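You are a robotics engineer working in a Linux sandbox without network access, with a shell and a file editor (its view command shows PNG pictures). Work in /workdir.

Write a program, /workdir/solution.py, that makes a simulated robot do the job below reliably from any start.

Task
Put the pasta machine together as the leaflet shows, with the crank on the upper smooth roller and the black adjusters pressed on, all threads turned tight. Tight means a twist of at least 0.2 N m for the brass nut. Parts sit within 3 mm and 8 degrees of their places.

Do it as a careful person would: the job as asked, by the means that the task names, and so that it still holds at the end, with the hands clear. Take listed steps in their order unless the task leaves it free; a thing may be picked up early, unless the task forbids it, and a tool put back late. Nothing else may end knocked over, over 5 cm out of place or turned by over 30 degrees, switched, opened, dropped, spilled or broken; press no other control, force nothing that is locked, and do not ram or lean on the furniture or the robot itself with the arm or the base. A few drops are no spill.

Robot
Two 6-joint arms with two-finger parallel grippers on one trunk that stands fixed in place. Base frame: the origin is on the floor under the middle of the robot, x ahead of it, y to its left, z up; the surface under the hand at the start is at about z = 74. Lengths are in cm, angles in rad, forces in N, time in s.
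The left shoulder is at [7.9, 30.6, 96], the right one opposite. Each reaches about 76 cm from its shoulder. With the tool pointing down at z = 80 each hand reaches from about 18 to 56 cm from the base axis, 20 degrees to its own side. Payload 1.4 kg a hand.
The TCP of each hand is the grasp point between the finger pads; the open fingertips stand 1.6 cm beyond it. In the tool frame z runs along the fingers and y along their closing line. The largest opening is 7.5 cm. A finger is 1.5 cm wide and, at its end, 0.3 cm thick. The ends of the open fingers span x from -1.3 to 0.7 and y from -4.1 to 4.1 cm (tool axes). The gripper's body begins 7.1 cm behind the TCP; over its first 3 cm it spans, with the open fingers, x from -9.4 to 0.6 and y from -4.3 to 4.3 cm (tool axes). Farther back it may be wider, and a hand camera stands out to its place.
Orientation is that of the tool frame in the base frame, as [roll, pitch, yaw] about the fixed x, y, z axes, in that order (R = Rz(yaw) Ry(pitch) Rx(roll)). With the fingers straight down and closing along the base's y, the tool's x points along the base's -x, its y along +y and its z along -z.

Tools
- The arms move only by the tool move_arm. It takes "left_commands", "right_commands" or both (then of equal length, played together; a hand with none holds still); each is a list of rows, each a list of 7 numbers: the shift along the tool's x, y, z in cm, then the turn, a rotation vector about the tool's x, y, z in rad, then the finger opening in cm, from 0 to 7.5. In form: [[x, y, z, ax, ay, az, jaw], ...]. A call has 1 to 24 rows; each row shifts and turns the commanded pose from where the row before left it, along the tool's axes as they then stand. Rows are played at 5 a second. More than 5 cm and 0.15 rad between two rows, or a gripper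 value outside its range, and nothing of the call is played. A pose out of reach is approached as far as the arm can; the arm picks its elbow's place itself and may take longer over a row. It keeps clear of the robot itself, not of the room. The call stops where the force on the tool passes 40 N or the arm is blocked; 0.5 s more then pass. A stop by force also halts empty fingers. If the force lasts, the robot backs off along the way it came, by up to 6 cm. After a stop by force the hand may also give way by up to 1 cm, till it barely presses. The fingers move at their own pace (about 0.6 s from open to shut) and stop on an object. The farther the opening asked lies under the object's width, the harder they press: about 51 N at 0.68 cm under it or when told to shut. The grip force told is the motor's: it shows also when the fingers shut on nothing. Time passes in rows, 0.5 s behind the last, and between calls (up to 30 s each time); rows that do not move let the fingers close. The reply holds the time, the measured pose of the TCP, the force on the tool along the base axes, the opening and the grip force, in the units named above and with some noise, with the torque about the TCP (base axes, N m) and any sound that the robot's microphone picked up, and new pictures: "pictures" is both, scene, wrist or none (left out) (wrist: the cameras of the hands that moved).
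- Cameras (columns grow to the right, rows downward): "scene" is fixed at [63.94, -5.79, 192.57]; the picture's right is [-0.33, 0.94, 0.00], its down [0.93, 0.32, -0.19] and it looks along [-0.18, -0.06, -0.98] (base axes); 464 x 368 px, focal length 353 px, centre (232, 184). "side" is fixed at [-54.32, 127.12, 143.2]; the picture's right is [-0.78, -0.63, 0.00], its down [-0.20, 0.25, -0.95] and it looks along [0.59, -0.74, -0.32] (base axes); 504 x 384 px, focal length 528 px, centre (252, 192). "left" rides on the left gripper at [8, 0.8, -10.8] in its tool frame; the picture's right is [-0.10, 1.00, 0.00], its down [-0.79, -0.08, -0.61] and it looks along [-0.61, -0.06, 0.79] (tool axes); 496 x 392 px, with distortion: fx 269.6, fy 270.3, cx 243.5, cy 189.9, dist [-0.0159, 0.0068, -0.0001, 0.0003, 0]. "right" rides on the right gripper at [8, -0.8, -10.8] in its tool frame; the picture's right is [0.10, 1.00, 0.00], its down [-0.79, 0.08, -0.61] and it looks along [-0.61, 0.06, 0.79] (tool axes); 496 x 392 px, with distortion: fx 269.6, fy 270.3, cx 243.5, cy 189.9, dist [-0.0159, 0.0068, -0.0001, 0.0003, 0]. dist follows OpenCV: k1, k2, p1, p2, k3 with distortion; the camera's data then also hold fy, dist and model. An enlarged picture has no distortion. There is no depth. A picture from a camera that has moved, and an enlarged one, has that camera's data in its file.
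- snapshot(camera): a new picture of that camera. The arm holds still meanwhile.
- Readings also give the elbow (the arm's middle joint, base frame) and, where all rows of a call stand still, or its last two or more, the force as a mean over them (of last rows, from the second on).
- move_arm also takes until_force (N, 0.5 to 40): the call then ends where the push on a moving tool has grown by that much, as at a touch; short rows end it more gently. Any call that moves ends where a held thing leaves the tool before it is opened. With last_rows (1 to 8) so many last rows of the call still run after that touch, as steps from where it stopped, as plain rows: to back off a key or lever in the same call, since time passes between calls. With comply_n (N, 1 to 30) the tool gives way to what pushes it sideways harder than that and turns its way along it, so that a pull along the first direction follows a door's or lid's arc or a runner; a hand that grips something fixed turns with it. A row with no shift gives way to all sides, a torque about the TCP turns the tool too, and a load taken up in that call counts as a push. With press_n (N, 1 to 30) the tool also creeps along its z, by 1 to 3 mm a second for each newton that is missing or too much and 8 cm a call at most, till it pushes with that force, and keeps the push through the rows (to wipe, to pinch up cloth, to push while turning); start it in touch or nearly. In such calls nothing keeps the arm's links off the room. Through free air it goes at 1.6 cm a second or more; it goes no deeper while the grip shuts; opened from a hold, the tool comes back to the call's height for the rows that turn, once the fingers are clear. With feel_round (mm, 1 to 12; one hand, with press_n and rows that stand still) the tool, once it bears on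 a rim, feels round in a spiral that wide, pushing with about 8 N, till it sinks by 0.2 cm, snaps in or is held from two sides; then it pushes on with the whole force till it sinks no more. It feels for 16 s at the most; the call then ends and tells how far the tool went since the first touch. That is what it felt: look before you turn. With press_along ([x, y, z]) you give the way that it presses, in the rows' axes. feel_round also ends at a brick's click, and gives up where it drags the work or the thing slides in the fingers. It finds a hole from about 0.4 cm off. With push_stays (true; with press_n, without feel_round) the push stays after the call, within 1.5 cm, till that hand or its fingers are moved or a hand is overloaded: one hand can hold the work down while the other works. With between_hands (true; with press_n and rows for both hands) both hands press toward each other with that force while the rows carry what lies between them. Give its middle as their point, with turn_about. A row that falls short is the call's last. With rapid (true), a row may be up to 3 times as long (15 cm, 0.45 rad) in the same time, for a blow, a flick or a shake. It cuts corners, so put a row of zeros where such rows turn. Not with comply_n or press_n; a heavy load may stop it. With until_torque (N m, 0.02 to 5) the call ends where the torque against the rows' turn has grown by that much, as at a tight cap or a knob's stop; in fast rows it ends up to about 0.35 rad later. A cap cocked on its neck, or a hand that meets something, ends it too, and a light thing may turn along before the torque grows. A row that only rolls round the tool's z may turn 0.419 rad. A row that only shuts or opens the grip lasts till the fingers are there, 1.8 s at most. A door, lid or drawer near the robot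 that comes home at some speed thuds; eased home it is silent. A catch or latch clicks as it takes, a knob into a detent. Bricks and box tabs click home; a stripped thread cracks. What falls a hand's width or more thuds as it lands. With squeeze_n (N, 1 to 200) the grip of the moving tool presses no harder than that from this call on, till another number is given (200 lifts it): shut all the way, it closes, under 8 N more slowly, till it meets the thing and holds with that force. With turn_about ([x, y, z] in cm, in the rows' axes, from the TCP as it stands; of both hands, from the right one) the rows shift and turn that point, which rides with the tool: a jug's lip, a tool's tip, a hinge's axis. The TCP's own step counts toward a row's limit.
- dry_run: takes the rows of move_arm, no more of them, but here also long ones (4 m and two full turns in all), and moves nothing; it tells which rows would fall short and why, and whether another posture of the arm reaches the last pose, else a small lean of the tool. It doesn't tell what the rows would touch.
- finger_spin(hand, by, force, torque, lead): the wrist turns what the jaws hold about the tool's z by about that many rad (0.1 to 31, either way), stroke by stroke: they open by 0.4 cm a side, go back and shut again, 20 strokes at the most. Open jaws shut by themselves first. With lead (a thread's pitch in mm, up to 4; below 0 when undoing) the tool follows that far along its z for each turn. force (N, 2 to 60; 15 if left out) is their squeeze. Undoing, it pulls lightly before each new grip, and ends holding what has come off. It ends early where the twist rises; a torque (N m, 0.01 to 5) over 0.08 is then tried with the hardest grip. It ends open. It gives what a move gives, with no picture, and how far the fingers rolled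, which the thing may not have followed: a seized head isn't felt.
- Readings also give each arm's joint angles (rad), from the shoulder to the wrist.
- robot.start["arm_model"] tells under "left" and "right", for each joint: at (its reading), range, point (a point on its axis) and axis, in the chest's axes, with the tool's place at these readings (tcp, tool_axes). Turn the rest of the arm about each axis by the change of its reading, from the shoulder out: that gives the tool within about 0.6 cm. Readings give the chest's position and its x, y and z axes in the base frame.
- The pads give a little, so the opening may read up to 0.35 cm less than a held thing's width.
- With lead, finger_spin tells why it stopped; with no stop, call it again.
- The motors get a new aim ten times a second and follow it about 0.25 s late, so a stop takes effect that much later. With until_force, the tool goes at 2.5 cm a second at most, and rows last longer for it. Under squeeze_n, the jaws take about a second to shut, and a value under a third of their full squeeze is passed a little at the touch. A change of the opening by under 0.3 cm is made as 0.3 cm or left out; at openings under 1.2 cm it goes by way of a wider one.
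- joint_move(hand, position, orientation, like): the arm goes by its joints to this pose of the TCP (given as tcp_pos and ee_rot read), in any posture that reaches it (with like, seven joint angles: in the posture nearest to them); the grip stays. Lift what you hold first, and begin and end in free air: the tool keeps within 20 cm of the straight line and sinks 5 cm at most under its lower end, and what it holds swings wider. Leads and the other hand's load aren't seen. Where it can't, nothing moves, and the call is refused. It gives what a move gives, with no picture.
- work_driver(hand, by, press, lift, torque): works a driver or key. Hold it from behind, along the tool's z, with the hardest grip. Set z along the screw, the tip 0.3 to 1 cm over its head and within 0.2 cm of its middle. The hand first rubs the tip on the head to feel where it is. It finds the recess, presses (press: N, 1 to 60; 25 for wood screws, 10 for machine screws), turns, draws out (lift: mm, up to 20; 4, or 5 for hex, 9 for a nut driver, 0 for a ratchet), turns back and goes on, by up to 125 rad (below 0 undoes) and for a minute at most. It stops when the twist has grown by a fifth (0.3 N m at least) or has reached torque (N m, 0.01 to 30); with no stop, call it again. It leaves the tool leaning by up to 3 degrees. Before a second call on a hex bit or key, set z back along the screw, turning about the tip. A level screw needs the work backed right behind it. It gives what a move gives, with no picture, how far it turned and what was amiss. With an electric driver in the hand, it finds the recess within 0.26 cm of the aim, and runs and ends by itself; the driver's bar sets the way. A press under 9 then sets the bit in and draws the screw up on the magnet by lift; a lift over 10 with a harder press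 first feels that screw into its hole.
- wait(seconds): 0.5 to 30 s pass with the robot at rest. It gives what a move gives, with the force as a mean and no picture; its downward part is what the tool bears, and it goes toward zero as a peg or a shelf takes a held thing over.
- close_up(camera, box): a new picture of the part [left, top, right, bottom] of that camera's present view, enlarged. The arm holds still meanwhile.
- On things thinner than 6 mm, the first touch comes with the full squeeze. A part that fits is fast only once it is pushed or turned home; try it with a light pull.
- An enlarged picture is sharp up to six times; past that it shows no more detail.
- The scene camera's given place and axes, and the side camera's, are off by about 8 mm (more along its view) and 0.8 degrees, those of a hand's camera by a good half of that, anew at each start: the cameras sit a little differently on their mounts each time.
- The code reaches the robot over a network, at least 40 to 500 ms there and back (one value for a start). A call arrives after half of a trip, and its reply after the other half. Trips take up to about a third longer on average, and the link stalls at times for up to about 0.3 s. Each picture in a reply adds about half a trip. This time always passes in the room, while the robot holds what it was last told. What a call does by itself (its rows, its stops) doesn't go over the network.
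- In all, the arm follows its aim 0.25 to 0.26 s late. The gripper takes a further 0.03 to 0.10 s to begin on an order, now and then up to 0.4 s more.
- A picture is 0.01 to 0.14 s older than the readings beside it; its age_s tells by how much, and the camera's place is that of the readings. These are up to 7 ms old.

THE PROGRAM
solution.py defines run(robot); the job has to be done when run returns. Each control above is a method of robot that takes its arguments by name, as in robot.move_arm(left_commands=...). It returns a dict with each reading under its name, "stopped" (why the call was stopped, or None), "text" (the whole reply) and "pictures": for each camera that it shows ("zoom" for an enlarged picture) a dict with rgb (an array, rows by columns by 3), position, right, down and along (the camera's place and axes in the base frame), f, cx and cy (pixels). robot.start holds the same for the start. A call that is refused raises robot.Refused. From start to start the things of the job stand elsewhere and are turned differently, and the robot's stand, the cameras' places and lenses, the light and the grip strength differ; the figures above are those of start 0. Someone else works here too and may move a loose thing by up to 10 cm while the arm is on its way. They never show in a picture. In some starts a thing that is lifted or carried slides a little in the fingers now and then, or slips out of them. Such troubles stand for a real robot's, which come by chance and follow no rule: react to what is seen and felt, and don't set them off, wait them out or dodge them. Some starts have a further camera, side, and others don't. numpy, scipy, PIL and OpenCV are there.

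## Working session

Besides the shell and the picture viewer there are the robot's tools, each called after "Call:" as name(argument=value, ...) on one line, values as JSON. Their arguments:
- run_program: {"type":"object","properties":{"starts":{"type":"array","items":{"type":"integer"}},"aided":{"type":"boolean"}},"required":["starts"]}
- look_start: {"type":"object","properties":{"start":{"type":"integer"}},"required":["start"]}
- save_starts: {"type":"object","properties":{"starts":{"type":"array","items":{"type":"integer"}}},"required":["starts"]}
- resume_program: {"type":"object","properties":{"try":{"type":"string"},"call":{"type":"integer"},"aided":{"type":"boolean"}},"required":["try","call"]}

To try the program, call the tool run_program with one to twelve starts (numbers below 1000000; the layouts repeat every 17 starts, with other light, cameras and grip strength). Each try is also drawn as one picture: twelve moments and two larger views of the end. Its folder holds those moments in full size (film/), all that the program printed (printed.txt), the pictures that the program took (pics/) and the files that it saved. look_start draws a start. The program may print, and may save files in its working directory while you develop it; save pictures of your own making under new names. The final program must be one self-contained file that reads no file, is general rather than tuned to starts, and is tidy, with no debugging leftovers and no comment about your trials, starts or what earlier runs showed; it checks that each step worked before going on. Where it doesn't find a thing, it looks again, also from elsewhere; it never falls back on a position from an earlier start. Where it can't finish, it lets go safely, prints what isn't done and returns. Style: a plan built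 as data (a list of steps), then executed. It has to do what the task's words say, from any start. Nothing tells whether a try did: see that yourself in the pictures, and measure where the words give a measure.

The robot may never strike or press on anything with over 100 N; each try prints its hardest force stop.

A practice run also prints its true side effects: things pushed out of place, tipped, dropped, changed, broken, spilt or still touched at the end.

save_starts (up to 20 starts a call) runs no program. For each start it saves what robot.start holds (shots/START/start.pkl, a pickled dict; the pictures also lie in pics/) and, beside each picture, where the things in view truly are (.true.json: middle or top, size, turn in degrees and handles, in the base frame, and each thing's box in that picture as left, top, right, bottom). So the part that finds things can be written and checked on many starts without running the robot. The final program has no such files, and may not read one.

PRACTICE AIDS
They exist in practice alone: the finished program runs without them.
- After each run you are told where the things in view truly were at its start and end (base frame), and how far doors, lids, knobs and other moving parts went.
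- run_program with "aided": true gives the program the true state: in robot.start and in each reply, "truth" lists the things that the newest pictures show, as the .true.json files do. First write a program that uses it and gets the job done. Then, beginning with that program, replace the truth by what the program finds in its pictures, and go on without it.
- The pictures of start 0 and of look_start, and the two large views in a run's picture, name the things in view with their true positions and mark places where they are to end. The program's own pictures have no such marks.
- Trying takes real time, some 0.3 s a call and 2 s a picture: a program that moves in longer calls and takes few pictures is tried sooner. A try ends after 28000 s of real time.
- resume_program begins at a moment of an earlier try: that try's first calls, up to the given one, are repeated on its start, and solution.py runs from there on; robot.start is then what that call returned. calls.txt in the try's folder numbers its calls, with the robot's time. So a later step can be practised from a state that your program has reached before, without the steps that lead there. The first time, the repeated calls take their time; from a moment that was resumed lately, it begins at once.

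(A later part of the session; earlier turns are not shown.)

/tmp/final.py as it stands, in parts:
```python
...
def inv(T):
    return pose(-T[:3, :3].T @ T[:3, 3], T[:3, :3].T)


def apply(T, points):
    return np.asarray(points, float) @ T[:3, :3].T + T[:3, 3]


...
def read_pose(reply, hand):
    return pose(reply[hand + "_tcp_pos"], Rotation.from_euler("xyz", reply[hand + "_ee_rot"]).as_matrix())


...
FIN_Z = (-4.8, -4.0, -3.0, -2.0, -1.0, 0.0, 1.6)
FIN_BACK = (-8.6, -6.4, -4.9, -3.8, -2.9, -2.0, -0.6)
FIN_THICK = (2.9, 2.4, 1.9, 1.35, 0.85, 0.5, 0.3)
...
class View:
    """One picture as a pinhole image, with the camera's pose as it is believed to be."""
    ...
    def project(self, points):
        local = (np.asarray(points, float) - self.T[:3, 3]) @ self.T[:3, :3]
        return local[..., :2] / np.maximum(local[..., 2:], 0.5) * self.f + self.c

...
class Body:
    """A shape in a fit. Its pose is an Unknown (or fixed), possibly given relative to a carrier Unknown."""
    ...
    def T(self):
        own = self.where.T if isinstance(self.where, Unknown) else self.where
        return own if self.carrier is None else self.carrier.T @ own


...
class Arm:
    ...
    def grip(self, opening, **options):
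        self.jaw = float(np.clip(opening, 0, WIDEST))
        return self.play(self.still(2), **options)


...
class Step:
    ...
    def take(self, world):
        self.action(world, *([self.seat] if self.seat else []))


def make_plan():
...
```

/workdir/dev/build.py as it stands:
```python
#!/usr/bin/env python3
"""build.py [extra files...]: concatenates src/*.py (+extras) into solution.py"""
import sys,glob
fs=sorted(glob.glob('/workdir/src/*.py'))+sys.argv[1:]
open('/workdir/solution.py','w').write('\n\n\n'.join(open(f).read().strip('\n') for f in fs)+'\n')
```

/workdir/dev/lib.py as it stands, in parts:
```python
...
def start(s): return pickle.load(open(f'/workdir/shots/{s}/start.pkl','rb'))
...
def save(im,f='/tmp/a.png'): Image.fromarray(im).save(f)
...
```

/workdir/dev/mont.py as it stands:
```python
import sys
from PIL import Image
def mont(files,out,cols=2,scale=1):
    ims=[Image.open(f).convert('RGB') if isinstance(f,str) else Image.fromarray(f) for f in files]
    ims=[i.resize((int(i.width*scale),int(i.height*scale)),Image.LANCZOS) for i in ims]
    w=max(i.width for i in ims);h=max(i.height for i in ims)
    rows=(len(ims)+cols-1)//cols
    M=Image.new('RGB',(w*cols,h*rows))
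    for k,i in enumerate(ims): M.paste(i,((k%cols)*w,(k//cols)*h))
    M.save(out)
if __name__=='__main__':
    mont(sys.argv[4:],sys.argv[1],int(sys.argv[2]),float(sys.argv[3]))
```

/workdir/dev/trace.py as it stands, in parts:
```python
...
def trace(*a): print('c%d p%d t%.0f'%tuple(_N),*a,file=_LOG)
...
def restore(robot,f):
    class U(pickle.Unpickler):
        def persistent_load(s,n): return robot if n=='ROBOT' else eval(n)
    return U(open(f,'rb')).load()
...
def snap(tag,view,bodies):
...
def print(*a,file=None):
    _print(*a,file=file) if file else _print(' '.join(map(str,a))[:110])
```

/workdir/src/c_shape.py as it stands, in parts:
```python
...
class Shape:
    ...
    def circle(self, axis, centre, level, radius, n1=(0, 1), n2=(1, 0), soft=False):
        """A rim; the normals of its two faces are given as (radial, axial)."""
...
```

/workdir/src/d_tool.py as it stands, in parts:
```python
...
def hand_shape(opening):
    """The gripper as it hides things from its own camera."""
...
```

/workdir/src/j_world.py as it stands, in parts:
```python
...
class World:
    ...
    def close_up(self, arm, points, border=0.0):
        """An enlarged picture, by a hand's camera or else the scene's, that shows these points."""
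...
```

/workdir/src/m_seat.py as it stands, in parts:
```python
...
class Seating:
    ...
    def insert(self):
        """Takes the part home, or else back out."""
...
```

View /tmp/m.jpg

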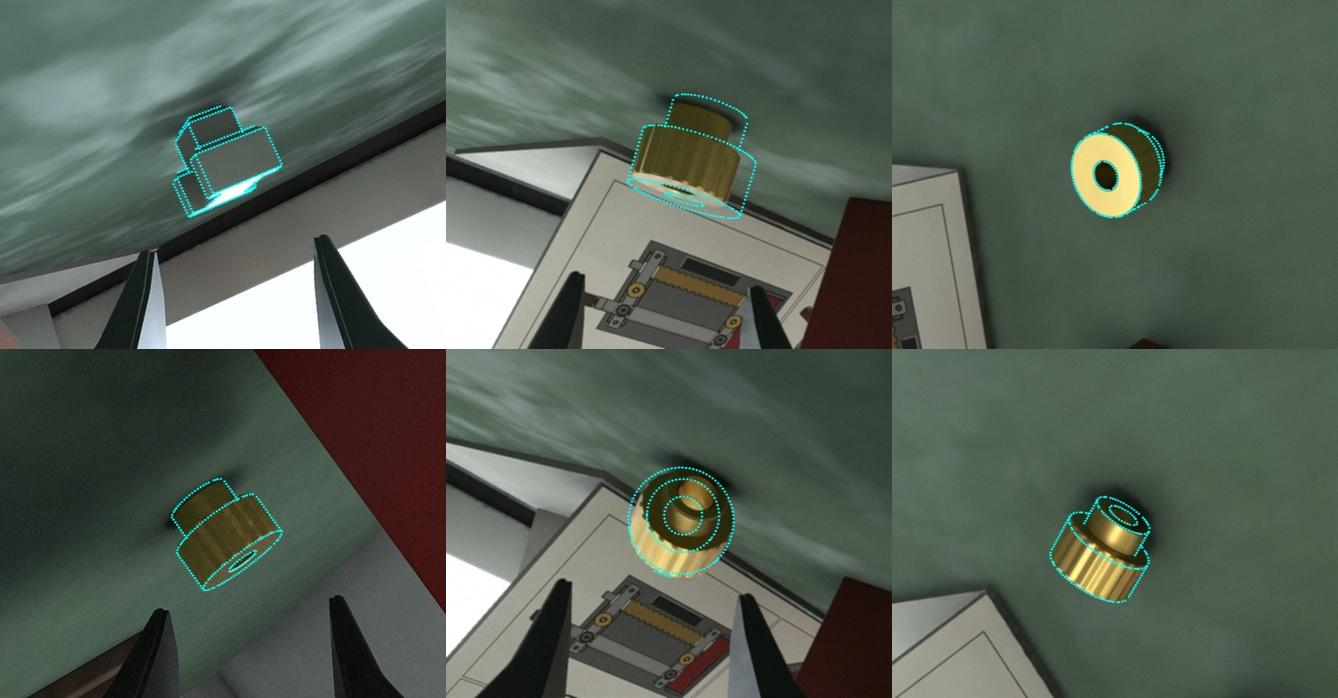

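```bash
cd /workdir; cat src/d_tool.py; cat > /tmp/x1.py <<'E'
def main(robot):
    world=restore(robot,'/workdir/runs/057_start133/state_349.pkl'); plan=make_plan()
    global close_fingers, pick
    _pick=pick; cur={}
    def pick(world,arm,thing,T,grip):
        cur.update(thing=thing,grip=grip); trace('GRIP',grip.width,grip.slack,grip.cost,grip.T[:3,3],grip.T[:3,:3].T.ravel()); return _pick(world,arm,thing,T,grip)
    def close_fingers(arm,width):
        t=cur['thing']
        def shot(tag):
            v=world.close_up(arm,apply(t.T,t.shape.corners),2.5); snap(tag,v,[Body(t.shape,t.T),Body(hand_shape(arm.width),arm.tool)])
            v=world.close_up(None,apply(t.T,t.shape.corners),2.5); snap(tag+'s',v,[Body(t.shape,t.T),Body(hand_shape(arm.width),arm.tool)])
            trace(tag,arm.width,arm.reply[arm.hand+'_finger_force'],arm.reply[arm.hand+'_wrist_force'],apply(inv(arm.tool),t.centre))
        shot('before')
        for w in (width+.5,width+.15,width-.2,width-.55,width-.9):
            arm.grip(w); shot('at%.2f'%w)
        raise SystemExit
    try: [s for s in plan if s not in {plan[k] for k in world._done}][0].take(world)
    except SystemExit: pass
E
python3 dev/build.py dev/trace.py /tmp/x1.py
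```

```text
# ---------------------------------------------------------------- the gripper

FIN_Z = (-4.8, -4.0, -3.0, -2.0, -1.0, 0.0, 1.6)
FIN_BACK = (-8.6, -6.4, -4.9, -3.8, -2.9, -2.0, -0.6)
FIN_THICK = (2.9, 2.4, 1.9, 1.35, 0.85, 0.5, 0.3)
FIN_FRONT, WIDEST, LINK_RADIUS = 0.65, 7.5, 4.8


def finger_balls():
    """Balls (x, y, z, radius) that fill one finger, with its inner face at y = 0."""
    balls = []
    for z in (1.45, 0.95, 0.35, -0.35, -1.15, -2.05, -3.05, -4.2):
        radius = np.interp(z, FIN_Z, FIN_THICK) / 2
        front, back = FIN_FRONT - radius, np.interp(z, FIN_Z, FIN_BACK) + radius
        balls += [(x, radius, z, radius) for x in np.linspace(back, front, 1 + math.ceil((front - back) / max(0.6, 1.5 * radius)))]
    return np.array(balls)


FINGER = finger_balls()
PALM = np.array([(x, y, -7.2, 1.45) for x in np.linspace(-8.3, -0.6, 5) for y in np.linspace(-3.2, 3.2, 4)]
                + [(-4.4, 0, -10.5, 3.3), (-4.4, 0, -13.5, 3.4), (-4.4, 0, -16.6, 3.9)] + [(x, 0, -12.3, 1.0) for x in (0, 2, 4, 6)])
WRIST = Shape().block((-8.6, -0.2), (-4.2, 4.2), (-26, -8.3)).block((-0.2, 10), (-2, 2), (-13.6, -10.4)).finish()


def hand_shape(opening):
    """The gripper as it hides things from its own camera."""
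    s = Shape().block((-9.4, 0.6), (-4.4, 4.4), (-8.3, -6.1))
    levels = (1.7, 0.8, 0.0, -1.0, -2.0, -3.0, -4.0, -6.2)
    for front, rear in zip(levels, levels[1:]):
        for side in (-1, 1):
            across = side * (opening / 2 - 0.08), side * (opening / 2 + np.interp(rear, FIN_Z, FIN_THICK) + 0.1)
            s.block((np.interp(rear, FIN_Z, FIN_BACK), FIN_FRONT + 0.1), across, (rear, front))
    return s.finish()


def limb(a, b):
    """Shape and pose of the link between two joints."""
    shape = Shape().rod(2, (0, 0), -4, np.linalg.norm(b - a) + 4, LINK_RADIUS).finish()
    return shape, pose(a, Rotation.align_vectors([b - a], [EZ])[0].as_matrix())


def hand_balls(opening, camera_y=0.0):
    right = FINGER + (0, opening / 2, 0, 0)
    return np.vstack([right, right * (1, -1, 1, 1), PALM, (8.5, camera_y, -11.8, 1.55)])
```

Call:
resume_program(try="057_start133", call=349)

```text
start 133: the program ran to its end; ended at 780 s after 23 calls; force stops 0; side effects: none; picture: runs/058_start133/film.png
truly, at the start (base frame, cm): machine base middle [55.4, 6.3, 80.6], turned -89.0 degrees; smooth roller middle [45.7, 34.1, 76.6], turned -74.0 degrees; ribbed roller middle [51.9, 35.9, 76.6], turned -74.0 degrees; smooth roller middle [68.4, 43.5, 75.3], turned -83.0 degrees; ribbed roller middle [39.5, 32.2, 76.6], turned -74.0 degrees; slide block middle [67.3, 0.7, 75.0], turned 104.0 degrees; slide block middle [38.5, -13.2, 75.0], turned 165.0 degrees; side frame middle [56.3, -24.2, 79.9], turned -69.0 degrees; top bar middle [38.4, -26.6, 76.1], turned -136.0 degrees; slide block middle [77.4, 28.9, 75.0], turned 139.0 degrees; slide block middle [34.2, -13.1, 75.0], turned -180.0 degrees; side frame middle [58.8, -30.7,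 79.9], turned -69.0 degrees; top bar middle [39.2, -44.0, 75.1], turned -164.0 degrees; gear guard middle [70.5, 17.0, 79.4], turned -26.0 degrees; crank handle middle [42.4, -2.1, 75.0], turned -90.0 degrees; brass nut middle [71.1, -25.3, 74.9], turned -180.0 degrees
truly, at the end (base frame, cm): machine base middle [42.6, 3.9, 80.6], turned -92.0 degrees; smooth roller middle [46.1, 1.3, 79.5], turned -92.0 degrees; ribbed roller middle [39.1, 1.7, 79.5], turned -92.0 degrees; smooth roller middle [46.0, 1.5, 82.1], turned -92.0 degrees; ribbed roller middle [39.1, 1.7, 82.1], turned -92.0 degrees; slide block middle [46.3, 10.3, 83.6], turned 89.0 degrees; slide block middle [39.4, 10.5, 83.6], turned 88.0 degrees; side frame middle [42.3, -6.2, 80.3], turned -92.0 degrees; top bar middle [38.4, -26.6, 76.1], turned -136.0 degrees; slide block middle [77.7, 28.1, 75.0], turned 90.0 degrees; slide block middle [45.8, -6.3, 83.6], turned 88.0 degrees; side frame middle [42.9, 10.4, 80.3], turned -92.0 degrees; top bar middle [39.2, -44.0, 75.1], turned -164.0 degrees; gear guard middle [70.5, 17.0, 79.4], turned -26.0 degrees; crank handle middle [49.2, -44.7, 75.0], turned 119.0 degrees; brass nut middle [71.1, -25.3, 74.9], turned -180.0 degrees
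```

```bash
cd /workdir/runs/058_start133; cat log.txt | cut -c1-220; ls ov/*.jpg; cd ov; python3 /workdir/dev/mont.py /tmp/m.jpg 4 0.8 $(ls *.jpg | grep -v slide)
```

```text
c2 p0 t757 GRIP 1.9 1.1111772357759908 8.2 [-1.58 -0.68  2.24] [-0.62  0.05 -0.78 -0.35  0.87  0.34  0.7   0.49 -0.53]
c4 p1 t762 rivals [(np.float64(0.85), 1.0, 0.0, 0)]
c4 p1 t762 thing slide block score 0.85 [ 0.05  0.26 -0.29] turn 1.2 [78.13 28.94 74.74]
c4 p1 t762 pick left slide block off 0.37 1.2 room 0.36 margin 0.22
c6 p1 t767 closing [-0.03  0.    0.05]
c8 p3 t767 before 2.96 0.1 [-4.5, 1.0, 1.2] [-0.02 -0.38  2.14]
c11 p5 t770 at2.40 2.37 0.1 [-4.5, 0.9, 1.0] [ 0.01 -0.36  2.14]
c14 p7 t772 at2.05 2.08 0.1 [-4.1, 0.8, 1.3] [ 0.01 -0.34  2.13]
c17 p9 t774 at1.70 1.66 0.1 [-4.2, -0.4, 1.7] [ 0.03 -0.32  2.12]
c20 p11 t777 at1.35 1.38 0.1 [-2.5, 0.0, 2.1] [ 0.05 -0.31  2.13]
c23 p13 t779 at1.00 0.94 0.0 [-3.3, -0.9, 1.7] [ 0.04 -0.28  2.1 ]
c23 p13 t779 END real 598 cpu 8 rss 191
ov/0004_slide_block.jpg
ov/0007_before.jpg
ov/0008_befores.jpg
ov/0010_at2.40.jpg
ov/0011_at2.40s.jpg
ov/0013_at2.05.jpg
ov/0014_at2.05s.jpg
ov/0016_at1.70.jpg
ov/0017_at1.70s.jpg
ov/0019_at1.35.jpg
ov/0020_at1.35s.jpg
ov/0022_at1.00.jpg
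ov/0023_at1.00s.jpg
```

View /tmp/m.jpg

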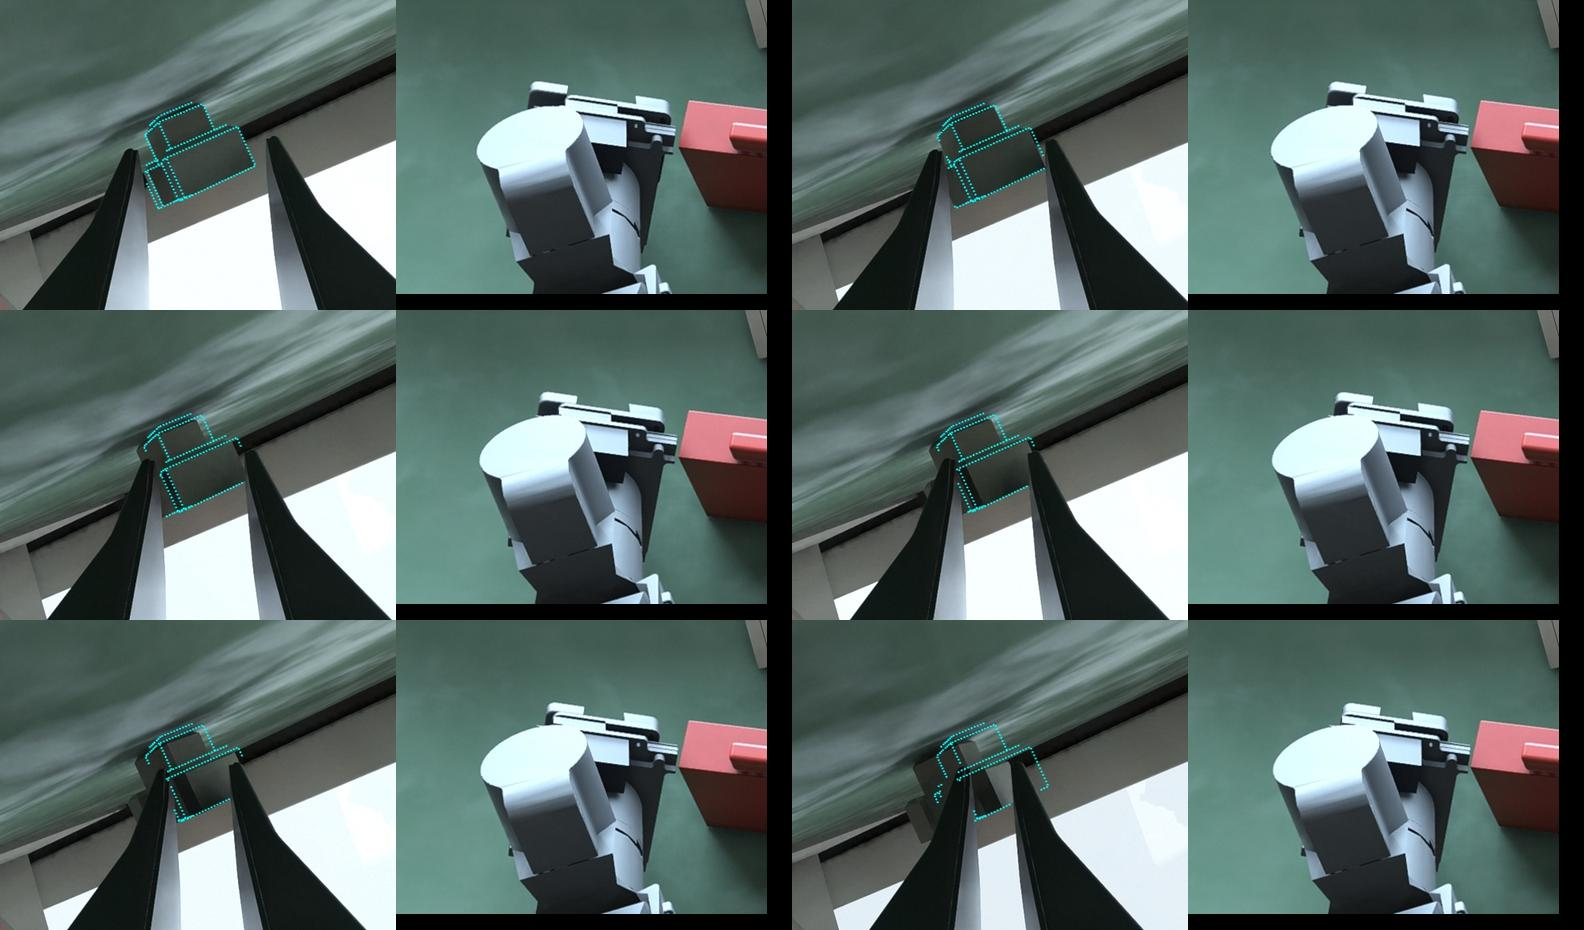

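```bash
cd /workdir; cat src/h_calib.py; cat dev/t_cal.py | head -40; grep -l -i "finger\|tip" dev/*.py /tmp/*.py | head -30
```

```text
# ---------------------------------------------------------------- what the readings get wrong

STIFFNESS = np.array([80.0, 80.0, 80.0, 12.0, 10.0, 10.0])
PLAY_TORQUE = np.array([0.25, 0.25, 0.25, 0.08, 0.08, 0.08])


def skew(v):
    return np.cross(np.eye(3), v)


class Calibration:
    """Kalman filter for the machine's pose, the cameras' mounts and each joint's offset, play and flex."""

    SCENE, MACHINE = slice(0, 6), slice(6, 12)
    TERMS = ("offset", "mount", "play", "flex", "drift")
    DRIFT = np.array([0.8, 1.0, 1.0, 1.5, 1.5, 1.5]) * 1e-3

    def __init__(self, level):
        self.machine = shift(z=level)
        self.x = np.zeros(12 + 12 * len(self.TERMS))
        sd = np.zeros(len(self.x))
        sd[self.SCENE] = (0.8, 0.8, 1.6, DEG, DEG, DEG)
        sd[self.MACHINE] = (3, 3, 0.3, 0.05 * DEG, 0.05 * DEG, 6 * DEG)
        self.at = {(hand, term): slice(12 + 6 * (len(self.TERMS) * i + k), 18 + 6 * (len(self.TERMS) * i + k))
                   for i, hand in enumerate(HANDS) for k, term in enumerate(self.TERMS)}
        for hand in HANDS:
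            sd[self.at[hand, "offset"]] = 0.025
            sd[self.at[hand, "mount"]] = (0.35, 0.35, 0.45, 0.4 * DEG, 0.4 * DEG, 0.4 * DEG)
            self.x[self.at[hand, "play"]] = np.array([2.5, 1.5, 1.0, 1.0, 2.0, 1.0]) * 1e-3
            sd[self.at[hand, "play"]] = 1.2e-3
            self.x[self.at[hand, "flex"]] = np.array([0.4, 0.7, 0.5, 3.0, 1.5, 1.5]) * 1e-3
            sd[self.at[hand, "flex"]] = np.array([0.3, 0.3, 0.3, 1.5, 1.5, 1.5]) * 1e-3
            sd[self.at[hand, "drift"]] = self.DRIFT
        self.P = np.diag(sd ** 2)
        self.posture = dict.fromkeys(HANDS, np.zeros(6))

    @property
    def level(self):
        return self.machine[2, 3]

    def error(self, hand, torque):
        """True joint angles less the read ones."""
        term = lambda name: self.x[self.at[hand, name]]
        return term("offset") + term("drift") - term("play") * np.tanh(torque / PLAY_TORQUE) - term("flex") * torque

    def mount(self, hand, stated):
        return nudge(stated, self.x[self.at[hand, "mount"]])

    def scene(self, stated):
        return nudge(stated, self.x[self.SCENE])

    def loosen(self, sideways, degrees):
        """The machine may have moved on the table."""
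        self.P[self.MACHINE, self.MACHINE] += spread((sideways, sideways, 0), (0, 0, degrees))

    def unsettle(self, hand):
        """The arm's errors in this posture may be larger than usual, or the machine may have been nudged."""
        at = self.at[hand, "drift"]
        self.P[at, at] += np.diag((3 * self.DRIFT) ** 2)
        self.loosen(0.4, 1.5)

    def move_on(self, hand, q):
        """Errors that belong to one posture fade as the arm leaves it."""
        keep = math.exp(-np.linalg.norm(q - self.posture[hand]) / 0.8)
        at = self.at[hand, "drift"]
        self.x[at] *= keep
        self.P[at] *= keep
        self.P[:, at] *= keep
        self.P[at, at] += np.diag((1 - keep ** 2) * self.DRIFT ** 2)
        self.posture[hand] = q

    def against_machine(self, camera):
        H = np.zeros((6, len(self.x)))
        H[:, self.MACHINE] = -np.eye(6)
        H[:3, 9:12] = skew(camera[:3, 3] - self.machine[:3, 3])
        return H

    def scene_rows(self, camera):
        """How the camera's pose against the machine depends on the state, and the noise on it."""
        H = self.against_machine(camera)
        H[:, self.SCENE] = np.eye(6)
        return H, spread(0.03, 0.01)

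    def hand_rows(self, hand, kin, q, torque, camera):
        H, J = self.against_machine(camera), kin.jacobian(q, camera[:3, 3])
        H[:, self.at[hand, "offset"]] = H[:, self.at[hand, "drift"]] = J
        H[:, self.at[hand, "play"]] = -J * np.tanh(torque / PLAY_TORQUE)
        H[:, self.at[hand, "flex"]] = -J * torque
        H[:, self.at[hand, "mount"]] = np.kron(np.eye(2), kin.forward(q)[:3, :3])
        return H, J @ J.T * 0.4e-3 ** 2 + spread(0.012, 0.04)

    def expect(self, rows):
        H, noise = rows
        return H @ self.P @ H.T + noise

    def doubt(self, arm):
        """How far off, in cm, the machine may lie from where the arm's camera expects it."""
        S = self.expect(self.hand_rows(arm.hand, arm.kin, arm.q, arm.torque, arm.camera))
        A = np.hstack([-np.eye(3), skew(self.machine[:3, 3] - arm.camera[:3, 3])])
        return math.sqrt(np.linalg.eigvalsh(A @ S @ A.T).max())

    def adopt(self, other):
        self.machine, self.x, self.P = other.machine, other.x, other.P

    def absorb(self, rows, camera):
        """Takes in the result of a fit whose camera started from expect(rows)."""
        S = self.expect(rows)
        K = np.linalg.solve(S, rows[0] @ self.P).T
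        self.x += K @ camera.offset
        self.P -= K @ (S - camera.cov) @ K.T
        self.P = (self.P + self.P.T) / 2
        self.machine = nudge(self.machine, self.x[self.MACHINE])
        self.x[self.MACHINE] = 0
from lib import *
import lib
cv2.setNumThreads(1)
lib.record=lambda *a:None; lib.snap=lambda *a:None; lib.trace=lambda *a:None
def recs(run):
    f=open(f'../runs/{run}/rec.pkl','rb'); out=[]
    try:
        while 1: out.append(pickle.load(f))
    except EOFError: return out
def restore(f):
    class U(pickle.Unpickler):
        def persistent_load(s,n): return None if n=='ROBOT' else eval(n)
        def find_class(s,m,n): return globals()[n] if n in globals() and not m.startswith(('numpy','copy')) else super().find_class(m,n)
    return U(open(f,'rb')).load()
def load_view(f):
    d=pickle.load(open(f,'rb')); v=View.__new__(View); v.rgb=cv2.imdecode(d['rgb'],1); v.f,v.c,v.size,v.T=d['f'],d['c'],d['size'],d['T']; v.maps={}; v.paints=None; return v
def looks(run):
    L=[l.split() for l in open(f'../runs/{run}/log.txt') if ' sight ' in l]; R=[a for a in recs(run) if a[0]=='sight']; out={}
    for l,a in zip(L,R):
        if a[1]: out[int(l[0][1:])]=a
    return out
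def first_state(run): return restore(sorted(glob.glob(f'../runs/{run}/state_*.pkl'),key=lambda f:int(f.split('_')[-1][:-4]))[0])
def broad(run):
    w=first_state(run); res=[]
    for c,a in list(looks(run).items())[:12]:
        v=load_view(f'../runs/{run}/ov/{c:04d}_machine.pkl'); v.T=a[2]; arm=w.arms[a[1][0]]
        others=[(hand_shape(7.5),v.T@inv(arm.mount))]; t0=time.time()
        body=Body(BASE.shape,Unknown(np.eye(4),spread(.6,2.0),(0,0,4))); best=None
        for T in [np.eye(4)]+scatter(v,BASE.shape,np.eye(4),spread(.5,1.8),np.array([0,0,4.]),others):
            b=Body(BASE.shape,Unknown(np.eye(4),spread(.8,2.5),(0,0,4))); b.where.T=T
            fit([(v,None)],[b]+[Body(s,P,matched=False) for s,P in others],(6,4,3,3,2))
            if best is None or b.support>best.support: best=b
        o=best.where.offset
        res.append('%.2f>%.2f(%.1f,%.1f)'%(a[4],best.support,np.linalg.norm(o[:3]),np.linalg.norm(o[3:])/DEG))
    print(run[4:],' '.join(res),'%.1fs'%(time.time()-t0),flush=True)
def replay(run):
    w=first_state(run); res=[]; t0=time.time(); log=[]
    for t in w.things: t.fell=False
    lib.trace=lambda *a: log.append(a[2].split())
    for c,a in list(looks(run).items())[:12]:
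dev/t_self.py
/tmp/e1.py
/tmp/final.py
/tmp/t14.py
/tmp/tp3.py
/tmp/x.py
/tmp/x1.py
```

```bash
cd /workdir; cat src/e_view.py
```

```text
# ---------------------------------------------------------------- pictures and edge matching

def camera_pose(picture):
    axes = np.array([picture["right"], picture["down"], picture["along"]], float).T
    return pose(picture["position"], Rotation.from_matrix(axes).as_matrix())


def nudge(T, step, centre=None):
    """The pose turned by step[3:] about a centre and shifted by step[:3], both along the outer axes."""
    centre = T[:3, 3] if centre is None else centre
    R = rot(step[3:])
    return pose(centre + R @ (T[:3, 3] - centre) + step[:3], R @ T[:3, :3])


def offset_of(T, reference, centre=None):
    """The step that nudges the reference into T."""
    centre = reference[:3, 3] if centre is None else centre
    return np.concatenate([apply(T @ inv(reference), centre) - centre, rotvec(T[:3, :3] @ reference[:3, :3].T)])


class View:
    """One picture as a pinhole image, with the camera's pose as it is believed to be."""

    BINS = 12

    def __init__(self, picture, T=None):
        self.rgb = np.ascontiguousarray(picture["rgb"][:, :, :3])
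        self.f = np.array([picture["f"], picture.get("fy", picture["f"])], float)
        self.c = np.array([picture["cx"], picture["cy"]], float) - 0.5
        if np.any(picture.get("dist", 0)):
            K = np.array([[self.f[0], 0, self.c[0]], [0, self.f[1], self.c[1]], [0, 0, 1]])
            self.rgb = cv2.undistort(self.rgb, K, np.array(picture["dist"], float))
        self.size = np.array(self.rgb.shape[1::-1])
        self.stated = camera_pose(picture)
        self.T = self.stated if T is None else T
        self.maps, self.paints, self.changed = {}, None, np.False_

    @property
    def tones(self):
        if "tones" not in self.maps:
            r, g, b = cv2.split(np.log(cv2.GaussianBlur(self.rgb.astype(np.float32), (0, 0), 0.8) + 14))
            self.maps["tones"] = cv2.merge([(r + g + b) / 3, 1.3 * (r - g), 0.7 * ((r + g) / 2 - b)])
        return self.maps["tones"]

    def crop(self, point, radius, most=math.inf):
        """The part of the picture round a point, shrunk to at most `most` pixels per cm."""
        scale, middle = self.scale(point), self.project(point)
        low = np.clip(np.round(middle - radius * scale), 0, self.size - 16).astype(int)
        high = np.clip(np.round(middle + radius * scale), low + 16, self.size).astype(int)
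        part = copy.copy(self)
        part.size = np.maximum(np.round((high - low) * min(1.0, most / scale)), 8).astype(int)
        factor = part.size / (high - low)
        cut = lambda image: cv2.resize(image[low[1]:high[1], low[0]:high[0]], tuple(part.size), interpolation=cv2.INTER_AREA)
        part.rgb, part.maps = cut(self.rgb), {}
        part.paints = None if self.paints is None else np.array([cut(layer) for layer in self.paints])
        part.f, part.c = self.f * factor, (self.c - low + 0.5) * factor - 0.5
        return part

    def project(self, points):
        local = (np.asarray(points, float) - self.T[:3, 3]) @ self.T[:3, :3]
        return local[..., :2] / np.maximum(local[..., 2:], 0.5) * self.f + self.c

    def inside(self, pixels, border=3):
        return ((pixels > border) & (pixels < self.size - 1 - border)).all(-1)

    def marks(self, mask, points):
        """A mask's values where the picture shows these points."""
        x, y = np.clip(self.project(points), 0, self.size - 1).astype(int).T
        return mask[y, x]

    def rays(self, pixels):
        flat = (np.asarray(pixels, float) - self.c) / self.f
        return np.concatenate([flat, np.ones_like(flat[..., :1])], -1) @ self.T[:3, :3].T

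    def on_level(self, pixels, z):
        rays = self.rays(pixels)
        return self.T[:3, 3] + rays * ((z - self.T[2, 3]) / rays[..., 2:])

    def scale(self, point):
        """Pixels per cm at a point."""
        return self.f[0] / max(1.0, (point - self.T[:3, 3]) @ self.T[:3, 2])

    def grazes(self, point):
        """Whether the camera sees a point from hardly above the table."""
        return unit(self.T[:3, 3] - point)[2] < 0.33

    def mask(self, placed):
        out = np.zeros(self.size[::-1], np.uint8)
        for shape, T in placed:
            for hull in shape.hulls:
                pixels = np.clip(self.project(apply(T, hull)), -2000, 2000)
                cv2.fillConvexPoly(out, cv2.convexHull(np.round(pixels * 8).astype(np.int32)), 1, cv2.LINE_8, 3)
        return out > 0

    def visible(self, shape, T, blockers, most=700, border=3):
        """Edge points of a shape (own frame) that this picture should show."""
        edges = shape.contour(apply(inv(T), self.T[:3, 3]))
        points = apply(T, edges[:, :3])
        pixels = self.project(points)
        run = np.linalg.norm(self.project(points + 0.1 * edges[:, 3:] @ T[:3, :3].T) - pixels, axis=1) * 10
        keep = self.inside(pixels, border) & ((points - self.T[:3, 3]) @ self.T[:3, 2] > 2)
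        share = np.minimum(1, run * shape.spacing / 3.0) * keep
        share *= min(1.0, 1.6 * most / max(share.sum(), 1))
        keep = np.diff(np.floor(np.cumsum(share)), prepend=0) > 0
        edges, points = edges[keep], points[keep]
        return edges[~blockers.hidden(self.T[:3, 3], points)]

    def normals(self, points, directions):
        pixels = self.project(points)
        along = unit(self.project(points + 0.02 * directions) - pixels)
        return pixels, along[:, ::-1] * (-1, 1)

    def edge_profile(self, pixels, normals, reach):
        """Edge strength across each point at whole-pixel steps from -reach to reach."""
        steps = np.arange(-reach - 1, reach + 2)
        along = normals[:, ::-1] * (1, -1)
        line = pixels[:, None] + steps[None, :, None] * normals[:, None]
        side = [cv2.remap(self.tones, (line + k * along[:, None]).astype(np.float32), None, cv2.INTER_LINEAR,
                          borderMode=cv2.BORDER_REPLICATE) for k in (-1.5, 0, 1.5)]
        mean = sum(side) / 3
        across = np.linalg.norm(mean[:, 2:] - mean[:, :-2], axis=2) / 2
        lengthwise = np.linalg.norm(side[2] - side[0], axis=2)[:, 1:-1] / 3
        return np.maximum(across - 0.8 * lengthwise, 0)

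    def match(self, pixels, normals, reach):
        """For each point the offset to the likeliest edge across it, and how clear that edge is (0..1)."""
        strength = self.edge_profile(pixels, normals, reach + 1)
        before, here, after = strength[:, :-2], strength[:, 1:-1], strength[:, 2:]
        place = np.arange(-reach, reach + 1) + np.clip(0.5 * (before - after) / np.minimum(before - 2 * here + after, -1e-6), -0.5, 0.5)
        clear = np.maximum(here - 0.008, 0) * (here >= before) * (here > after)
        clear = clear / (clear + 0.035)
        best = np.argmax(clear * np.exp(-1.5 * (place / reach) ** 2), 1)
        rows = np.arange(len(pixels))
        return place[rows, best], clear[rows, best]

    def response(self, blur):
        """Per edge direction, how near each pixel is to a clear edge of that direction."""
        if "raw" not in self.maps:
            gx, gy = (cv2.Sobel(self.tones, cv2.CV_32F, *d, ksize=3) / 8 for d in ((1, 0), (0, 1)))
            xx, yy, xy = (gx * gx).sum(2), (gy * gy).sum(2), (gx * gy).sum(2)
            angle = 0.5 * np.arctan2(2 * xy, xx - yy)
            size = np.sqrt(np.hypot(xx - yy, 2 * xy))
            size = np.maximum(size - 0.008, 0) * (size > 0.6 * cv2.dilate(size, np.ones((3, 3))))
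            size = size / (size + 0.035)
            self.maps["raw"] = [(size * np.maximum(np.cos(2 * (angle - k * math.pi / self.BINS)), 0) ** 3).astype(np.float32)
                                for k in range(self.BINS)]
        if blur not in self.maps:
            disc = cv2.getStructuringElement(cv2.MORPH_ELLIPSE, (2 * blur - 1, 2 * blur - 1))
            self.maps[blur] = np.stack([cv2.GaussianBlur(cv2.dilate(m, disc), (0, 0), 0.5 * blur) for m in self.maps["raw"]])
        return self.maps[blur]

    def bins(self, normals):
        return np.round(np.arctan2(normals[:, 1], normals[:, 0]) * self.BINS / math.pi).astype(int) % self.BINS

    def slide(self, pixels, normals, reach, blur):
        """Mean edge response of a point set for every shift within reach: the shifts and their scores."""
        steps = np.arange(-(reach // blur), reach // blur + 1) * blur
        x, y = (np.clip(np.round(pixels[:, k]).astype(int)[:, None] + steps, 0, self.size[k] - 1) for k in (0, 1))
        score = self.response(blur)[self.bins(normals)[:, None, None], y[:, :, None], x[:, None, :]].mean(0)
        return np.stack(np.meshgrid(steps, steps), -1).reshape(-1, 2), score.ravel()


class Unknown:
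    """A pose to be estimated: its prior mean and information about a centre, and the present estimate."""

    def __init__(self, T, cov, centre=None):
        self.prior, self.T = T, T
        self.centre = T[:3, 3].copy() if centre is None else np.array(centre, float)
        self.cov = np.array(cov, float)
        self.info = np.linalg.inv(self.cov)

    @property
    def offset(self):
        return offset_of(self.T, self.prior, self.centre)

    @property
    def strain(self):
        return self.offset @ self.info @ self.offset

    @property
    def pivot(self):
        return apply(self.T @ inv(self.prior), self.centre)


def spread(shifts, turns, R=None):
    """Covariance from standard deviations in cm and degrees along the axes R."""
    cov = np.diag(np.concatenate([np.broadcast_to(shifts, 3), np.broadcast_to(turns, 3) * DEG]) ** 2)
    if R is None:
        return cov
    axes = np.kron(np.eye(2), R[:3, :3])
    return axes @ cov @ axes.T


class Body:
    """A shape in a fit. Its pose is an Unknown (or fixed), possibly given relative to a carrier Unknown."""

    def __init__(self, shape, where, carrier=None, matched=True):
        self.shape, self.where, self.carrier, self.matched = shape, where, carrier, matched
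        self.support, self.seen = 0.0, 0

    @property
    def T(self):
        own = self.where.T if isinstance(self.where, Unknown) else self.where
        return own if self.carrier is None else self.carrier.T @ own


def edge_rows(view, camera, body, edges, reach, columns):
    """Residuals (pixels), clearness and Jacobian of one body's edge points in one view."""
    T = body.T
    points = apply(T, edges[:, :3])
    pixels, normals = view.normals(points, edges[:, 3:] @ T[:3, :3].T)
    residual, clear = view.match(pixels, normals, reach)
    local = (points - view.T[:3, 3]) @ view.T[:3, :3]
    g = normals * view.f / local[:, 2:]
    g = np.hstack([g, -(g * local[:, :2]).sum(1, keepdims=True) / local[:, 2:]]) @ view.T[:3, :3].T
    J = np.zeros((len(points), 6 * len(columns)))

    def add(unknown, gradient, at):
        if unknown in columns:
            k = 6 * columns.index(unknown)
            J[:, k:k + 6] += np.hstack([gradient, np.cross(at - unknown.pivot, gradient)])

    add(camera, -g, points)
    add(body.carrier, g, points)
    outer = np.eye(4) if body.carrier is None else body.carrier.T
    if isinstance(body.where, Unknown):
        add(body.where, g @ outer[:3, :3], apply(inv(outer), points))
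    return residual, clear * view.inside(pixels, 1), J


def fit(views, bodies, reaches=(8, 5, 3, 3, 2)):
    """Moves the unknown poses till the bodies' edges lie on the pictures' edges.

    views holds (view, camera): camera is the Unknown that carries the view, or None for a known one."""
    columns = []
    for unknown in [c for _, c in views] + [b.where for b in bodies] + [b.carrier for b in bodies]:
        if isinstance(unknown, Unknown) and unknown not in columns:
            columns.append(unknown)
    mounts = [None if camera is None else inv(camera.T) @ view.T for view, camera in views]
    prior = np.zeros((6 * len(columns),) * 2)
    for k, unknown in enumerate(columns):
        prior[6 * k:6 * k + 6, 6 * k:6 * k + 6] = unknown.info
    H, pairs = prior, []
    for turn_number, reach in enumerate(reaches):
        if turn_number % 2 == 0:
            blockers = Solids((b.shape, b.T) for b in bodies)
            pairs = [(v, c, b, v.visible(b.shape, b.T, blockers)) for v, c in views for b in bodies if b.matched]
            pairs = [p for p in pairs if len(p[3])]
        if not pairs:
            break
        rows = [edge_rows(v, c, b, e, reach, columns) for v, c, b, e in pairs]
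        residual, clear, J = (np.concatenate(part) for part in zip(*rows))
        noise = np.concatenate([np.full(len(e), 1.5 + 0.06 * v.scale(apply(b.T, b.shape.centre))) for v, _, b, e in pairs])
        offsets = np.concatenate([unknown.offset for unknown in columns])
        step = np.zeros(len(offsets))
        for width in (1.0, 0.6, 0.4):
            weight = clear / (1 + ((residual - J @ step) / max(0.8, width * reach * 0.6)) ** 2) ** 2 / noise ** 2
            H = prior + J.T @ (J * weight[:, None])
            step = np.linalg.solve(H, J.T @ (weight * residual) - prior @ offsets)
        for k, unknown in enumerate(columns):
            unknown.T = nudge(unknown.T, step[6 * k:6 * k + 6], unknown.pivot)
        for (view, camera), mount in zip(views, mounts):
            if camera is not None:
                view.T = camera.T @ mount
    cov = np.linalg.inv(H)
    for k, unknown in enumerate(columns):
        unknown.cov = cov[6 * k:6 * k + 6, 6 * k:6 * k + 6]
    for body in bodies:
        agree = []
        for view, camera, b, edges in pairs:
            if b is body:
                width = 1.0 + 0.025 * view.scale(apply(b.T, b.shape.centre))
                residual, clear, _ = edge_rows(view, camera, b, edges, math.ceil(1.5 * width), [])
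                agree.append(np.minimum(1, 2 * clear) * np.exp(-0.5 * (residual / width) ** 2))
        body.seen = sum(map(len, agree))
        body.support = float(np.concatenate(agree).mean()) if agree else 0.0
    return columns, cov


def breed(view, points, directions, cov, centre, unseen, count):
    """Unlike nudges of edge points, drawn from a prior and bred by how well they agree with the picture; the best first."""
    bins = view.bins(view.normals(points, directions)[1])
    unseen = np.pad(unseen[1:-1, 1:-1], 1, constant_values=True)
    random, root = np.random.default_rng(0), np.linalg.cholesky(cov)
    draws = np.vstack([np.zeros(6), 1.2 * random.standard_normal((2500, 6))])
    for blur, stir in ((6, 0.3), (4, 0.15), (3, 0.08), (2, 0)):
        steps = draws @ root.T
        turned = (points - centre) @ Rotation.from_rotvec(steps[:, 3:]).as_matrix().transpose(0, 2, 1)
        pixels = view.project(turned + (centre + steps[:, :3])[:, None])
        x, y = np.moveaxis(np.clip(np.round(pixels), 0, view.size - 1).astype(int), 2, 0)
        score = np.where(unseen[y, x], 0.35, view.response(blur)[bins, y, x]).mean(1) - 0.003 * (draws ** 2).sum(1)
        order, kept = np.argsort(-score)[:300], []
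        while len(order) and len(kept) < (24 if stir else count):
            kept.append(order[0])
            order = order[np.linalg.norm(pixels[order, ::4] - pixels[order[0], ::4], axis=2).max(1) > 2.5 * blur]
        draws = np.repeat(draws[kept], 50, 0) + stir * random.standard_normal((50 * len(kept), 6)) * random.random((50 * len(kept), 1)) * 1.5
    return steps[kept]


def scatter(view, shape, T, cov, centre, others):
    """Poses of a shape, round T, from which a fit is worth starting."""
    edges = view.visible(shape, T, Solids([(shape, T)]), 100, -80)
    if len(edges) < 10:
        return []
    nearer = [(s, P) for s, P in others if np.linalg.norm(apply(P, s.centre) - view.T[:3, 3]) < np.linalg.norm(centre - view.T[:3, 3]) - s.radius / 3]
    return [nudge(T, step, centre) for step in breed(view, apply(T, edges[:, :3]), edges[:, 3:] @ T[:3, :3].T, cov, centre, view.mask(nearer), 6)]


def camera_starts(view, cov, marks, hiding):
    """Poses of the camera, round its present one, from which a fit of known bodies is worth starting."""
    stated, eye, blockers = view.T, view.T[:3, 3], Solids((b.shape, b.T) for b in marks + hiding)
    sets = [(b, view.visible(b.shape, b.T, blockers, 130)) for b in marks if b.matched]
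    points = np.vstack([apply(b.T, e[:, :3]) for b, e in sets])
    directions = np.vstack([e[:, 3:] @ b.T[:3, :3].T for b, e in sets])
    if len(points) < 20:
        return []
    points, directions = points[::1 + len(points) // 220], directions[::1 + len(points) // 220]
    middle, unseen = points.mean(0), view.mask((b.shape, b.T) for b in hiding if b.carrier)
    across = stated[:3, :2].T @ np.hstack([-np.eye(3), skew(middle - eye)]) * view.scale(middle)
    doubt, seeds = math.sqrt(np.linalg.eigvalsh(across @ cov @ across.T).max()), [stated]
    if doubt > 9:
        roll, ranked = math.sqrt(stated[:3, 2] @ cov[3:, 3:] @ stated[:3, 2]), []
        gain = cov @ across.T @ np.linalg.inv(across @ cov @ across.T)
        for angle in np.linspace(-2.5, 2.5, 1 + 2 * round(roll / DEG)) * roll * (roll > 0.5 * DEG):
            view.T = nudge(stated, np.concatenate([[0, 0, 0], unit(middle - eye) * angle]))
            shifts, score = view.slide(*view.normals(points, directions), int(min(3.5 * doubt + 4, 180)), 6)
            ranked.append((score.max(), nudge(view.T, gain @ shifts[score.argmax()])))
        seeds = [T for _, T in sorted(ranked, key=lambda item: -item[0])[:2]] + seeds * int(doubt < 16)
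        cov = cov - (1 - (8 / doubt) ** 2) * gain @ across @ cov
    starts = []
    for view.T in seeds:
        steps = breed(view, points, directions, cov, view.T[:3, 3], unseen, 6 // len(seeds) + 1)
        starts += [inv(nudge(np.eye(4), step, view.T[:3, 3])) @ view.T for step in steps]
    view.T = stated
    return starts


def align(view, camera, marks, hiding):
    """Moves a camera till known bodies lie on its picture; gives how well they do, and on how many points."""
    def outcome(T, reaches):
        view.T = camera.T = T
        fit([(view, camera)], marks + hiding, reaches)
        seen = sum(b.seen for b in marks)
        support = sum(b.support * b.seen for b in marks) / max(seen, 1)
        return support - 0.002 * camera.strain, support, seen, camera.T, camera.cov

    cov = camera.cov
    best = outcome(camera.prior, (7, 5, 4, 3, 2))
    if best[0] < 0.82:
        view.T = camera.T = camera.prior
        others = [outcome(T, (6, 4, 3, 3, 2)) for T in camera_starts(view, cov, marks, hiding)]
        best = max(others + [(best[0] + 0.015, *best[1:])], key=lambda item: item[0])
    _, support, seen, camera.T, camera.cov = best
    view.T = camera.T
    return support, seen
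```

```bash
cd /workdir/dev; ls ../shots | tr '\n' ' '; cat > /tmp/f1.py <<'E'
import sys; sys.path.insert(0,'/workdir/dev')
from t_cal import *
ims=[]
for s,h in ((0,'left'),(1,'right'),(5,'left'),(9,'right')):
    st=start(s); v=View(st['pictures'][h]); tool=read_pose(st,h); w=st[h+'_grip_width']
    k=3; im=cv2.resize(v.rgb[150:,100:400],None,fx=k,fy=k,interpolation=cv2.INTER_CUBIC)
    for side in (1,-1):
        for z in (1.6,0,-1,-2,-3):
            for x,y in ((.65,0),(.65,np.interp(z,FIN_Z,FIN_THICK)),(np.interp(z,FIN_Z,FIN_BACK),0)):
                p=(v.project(apply(tool,(x,side*(w/2+y),z)))-(100,150)+.5)*k-.5; cv2.circle(im,(int(p[0]),int(p[1])),2,(255,0,0),-1)
    ims.append(im); print(w)
Image.fromarray(np.vstack([np.hstack(ims[:2]),np.hstack(ims[2:])])).save('/tmp/m.jpg',quality=92)
E
python3 /tmp/f1.py
```

```text
0 1 10 1001 11 12 13 14 15 16 17 18 2 3 34 35 4 5 52 54 57 6 7 8 9 7.5
7.5
7.5
7.5
```

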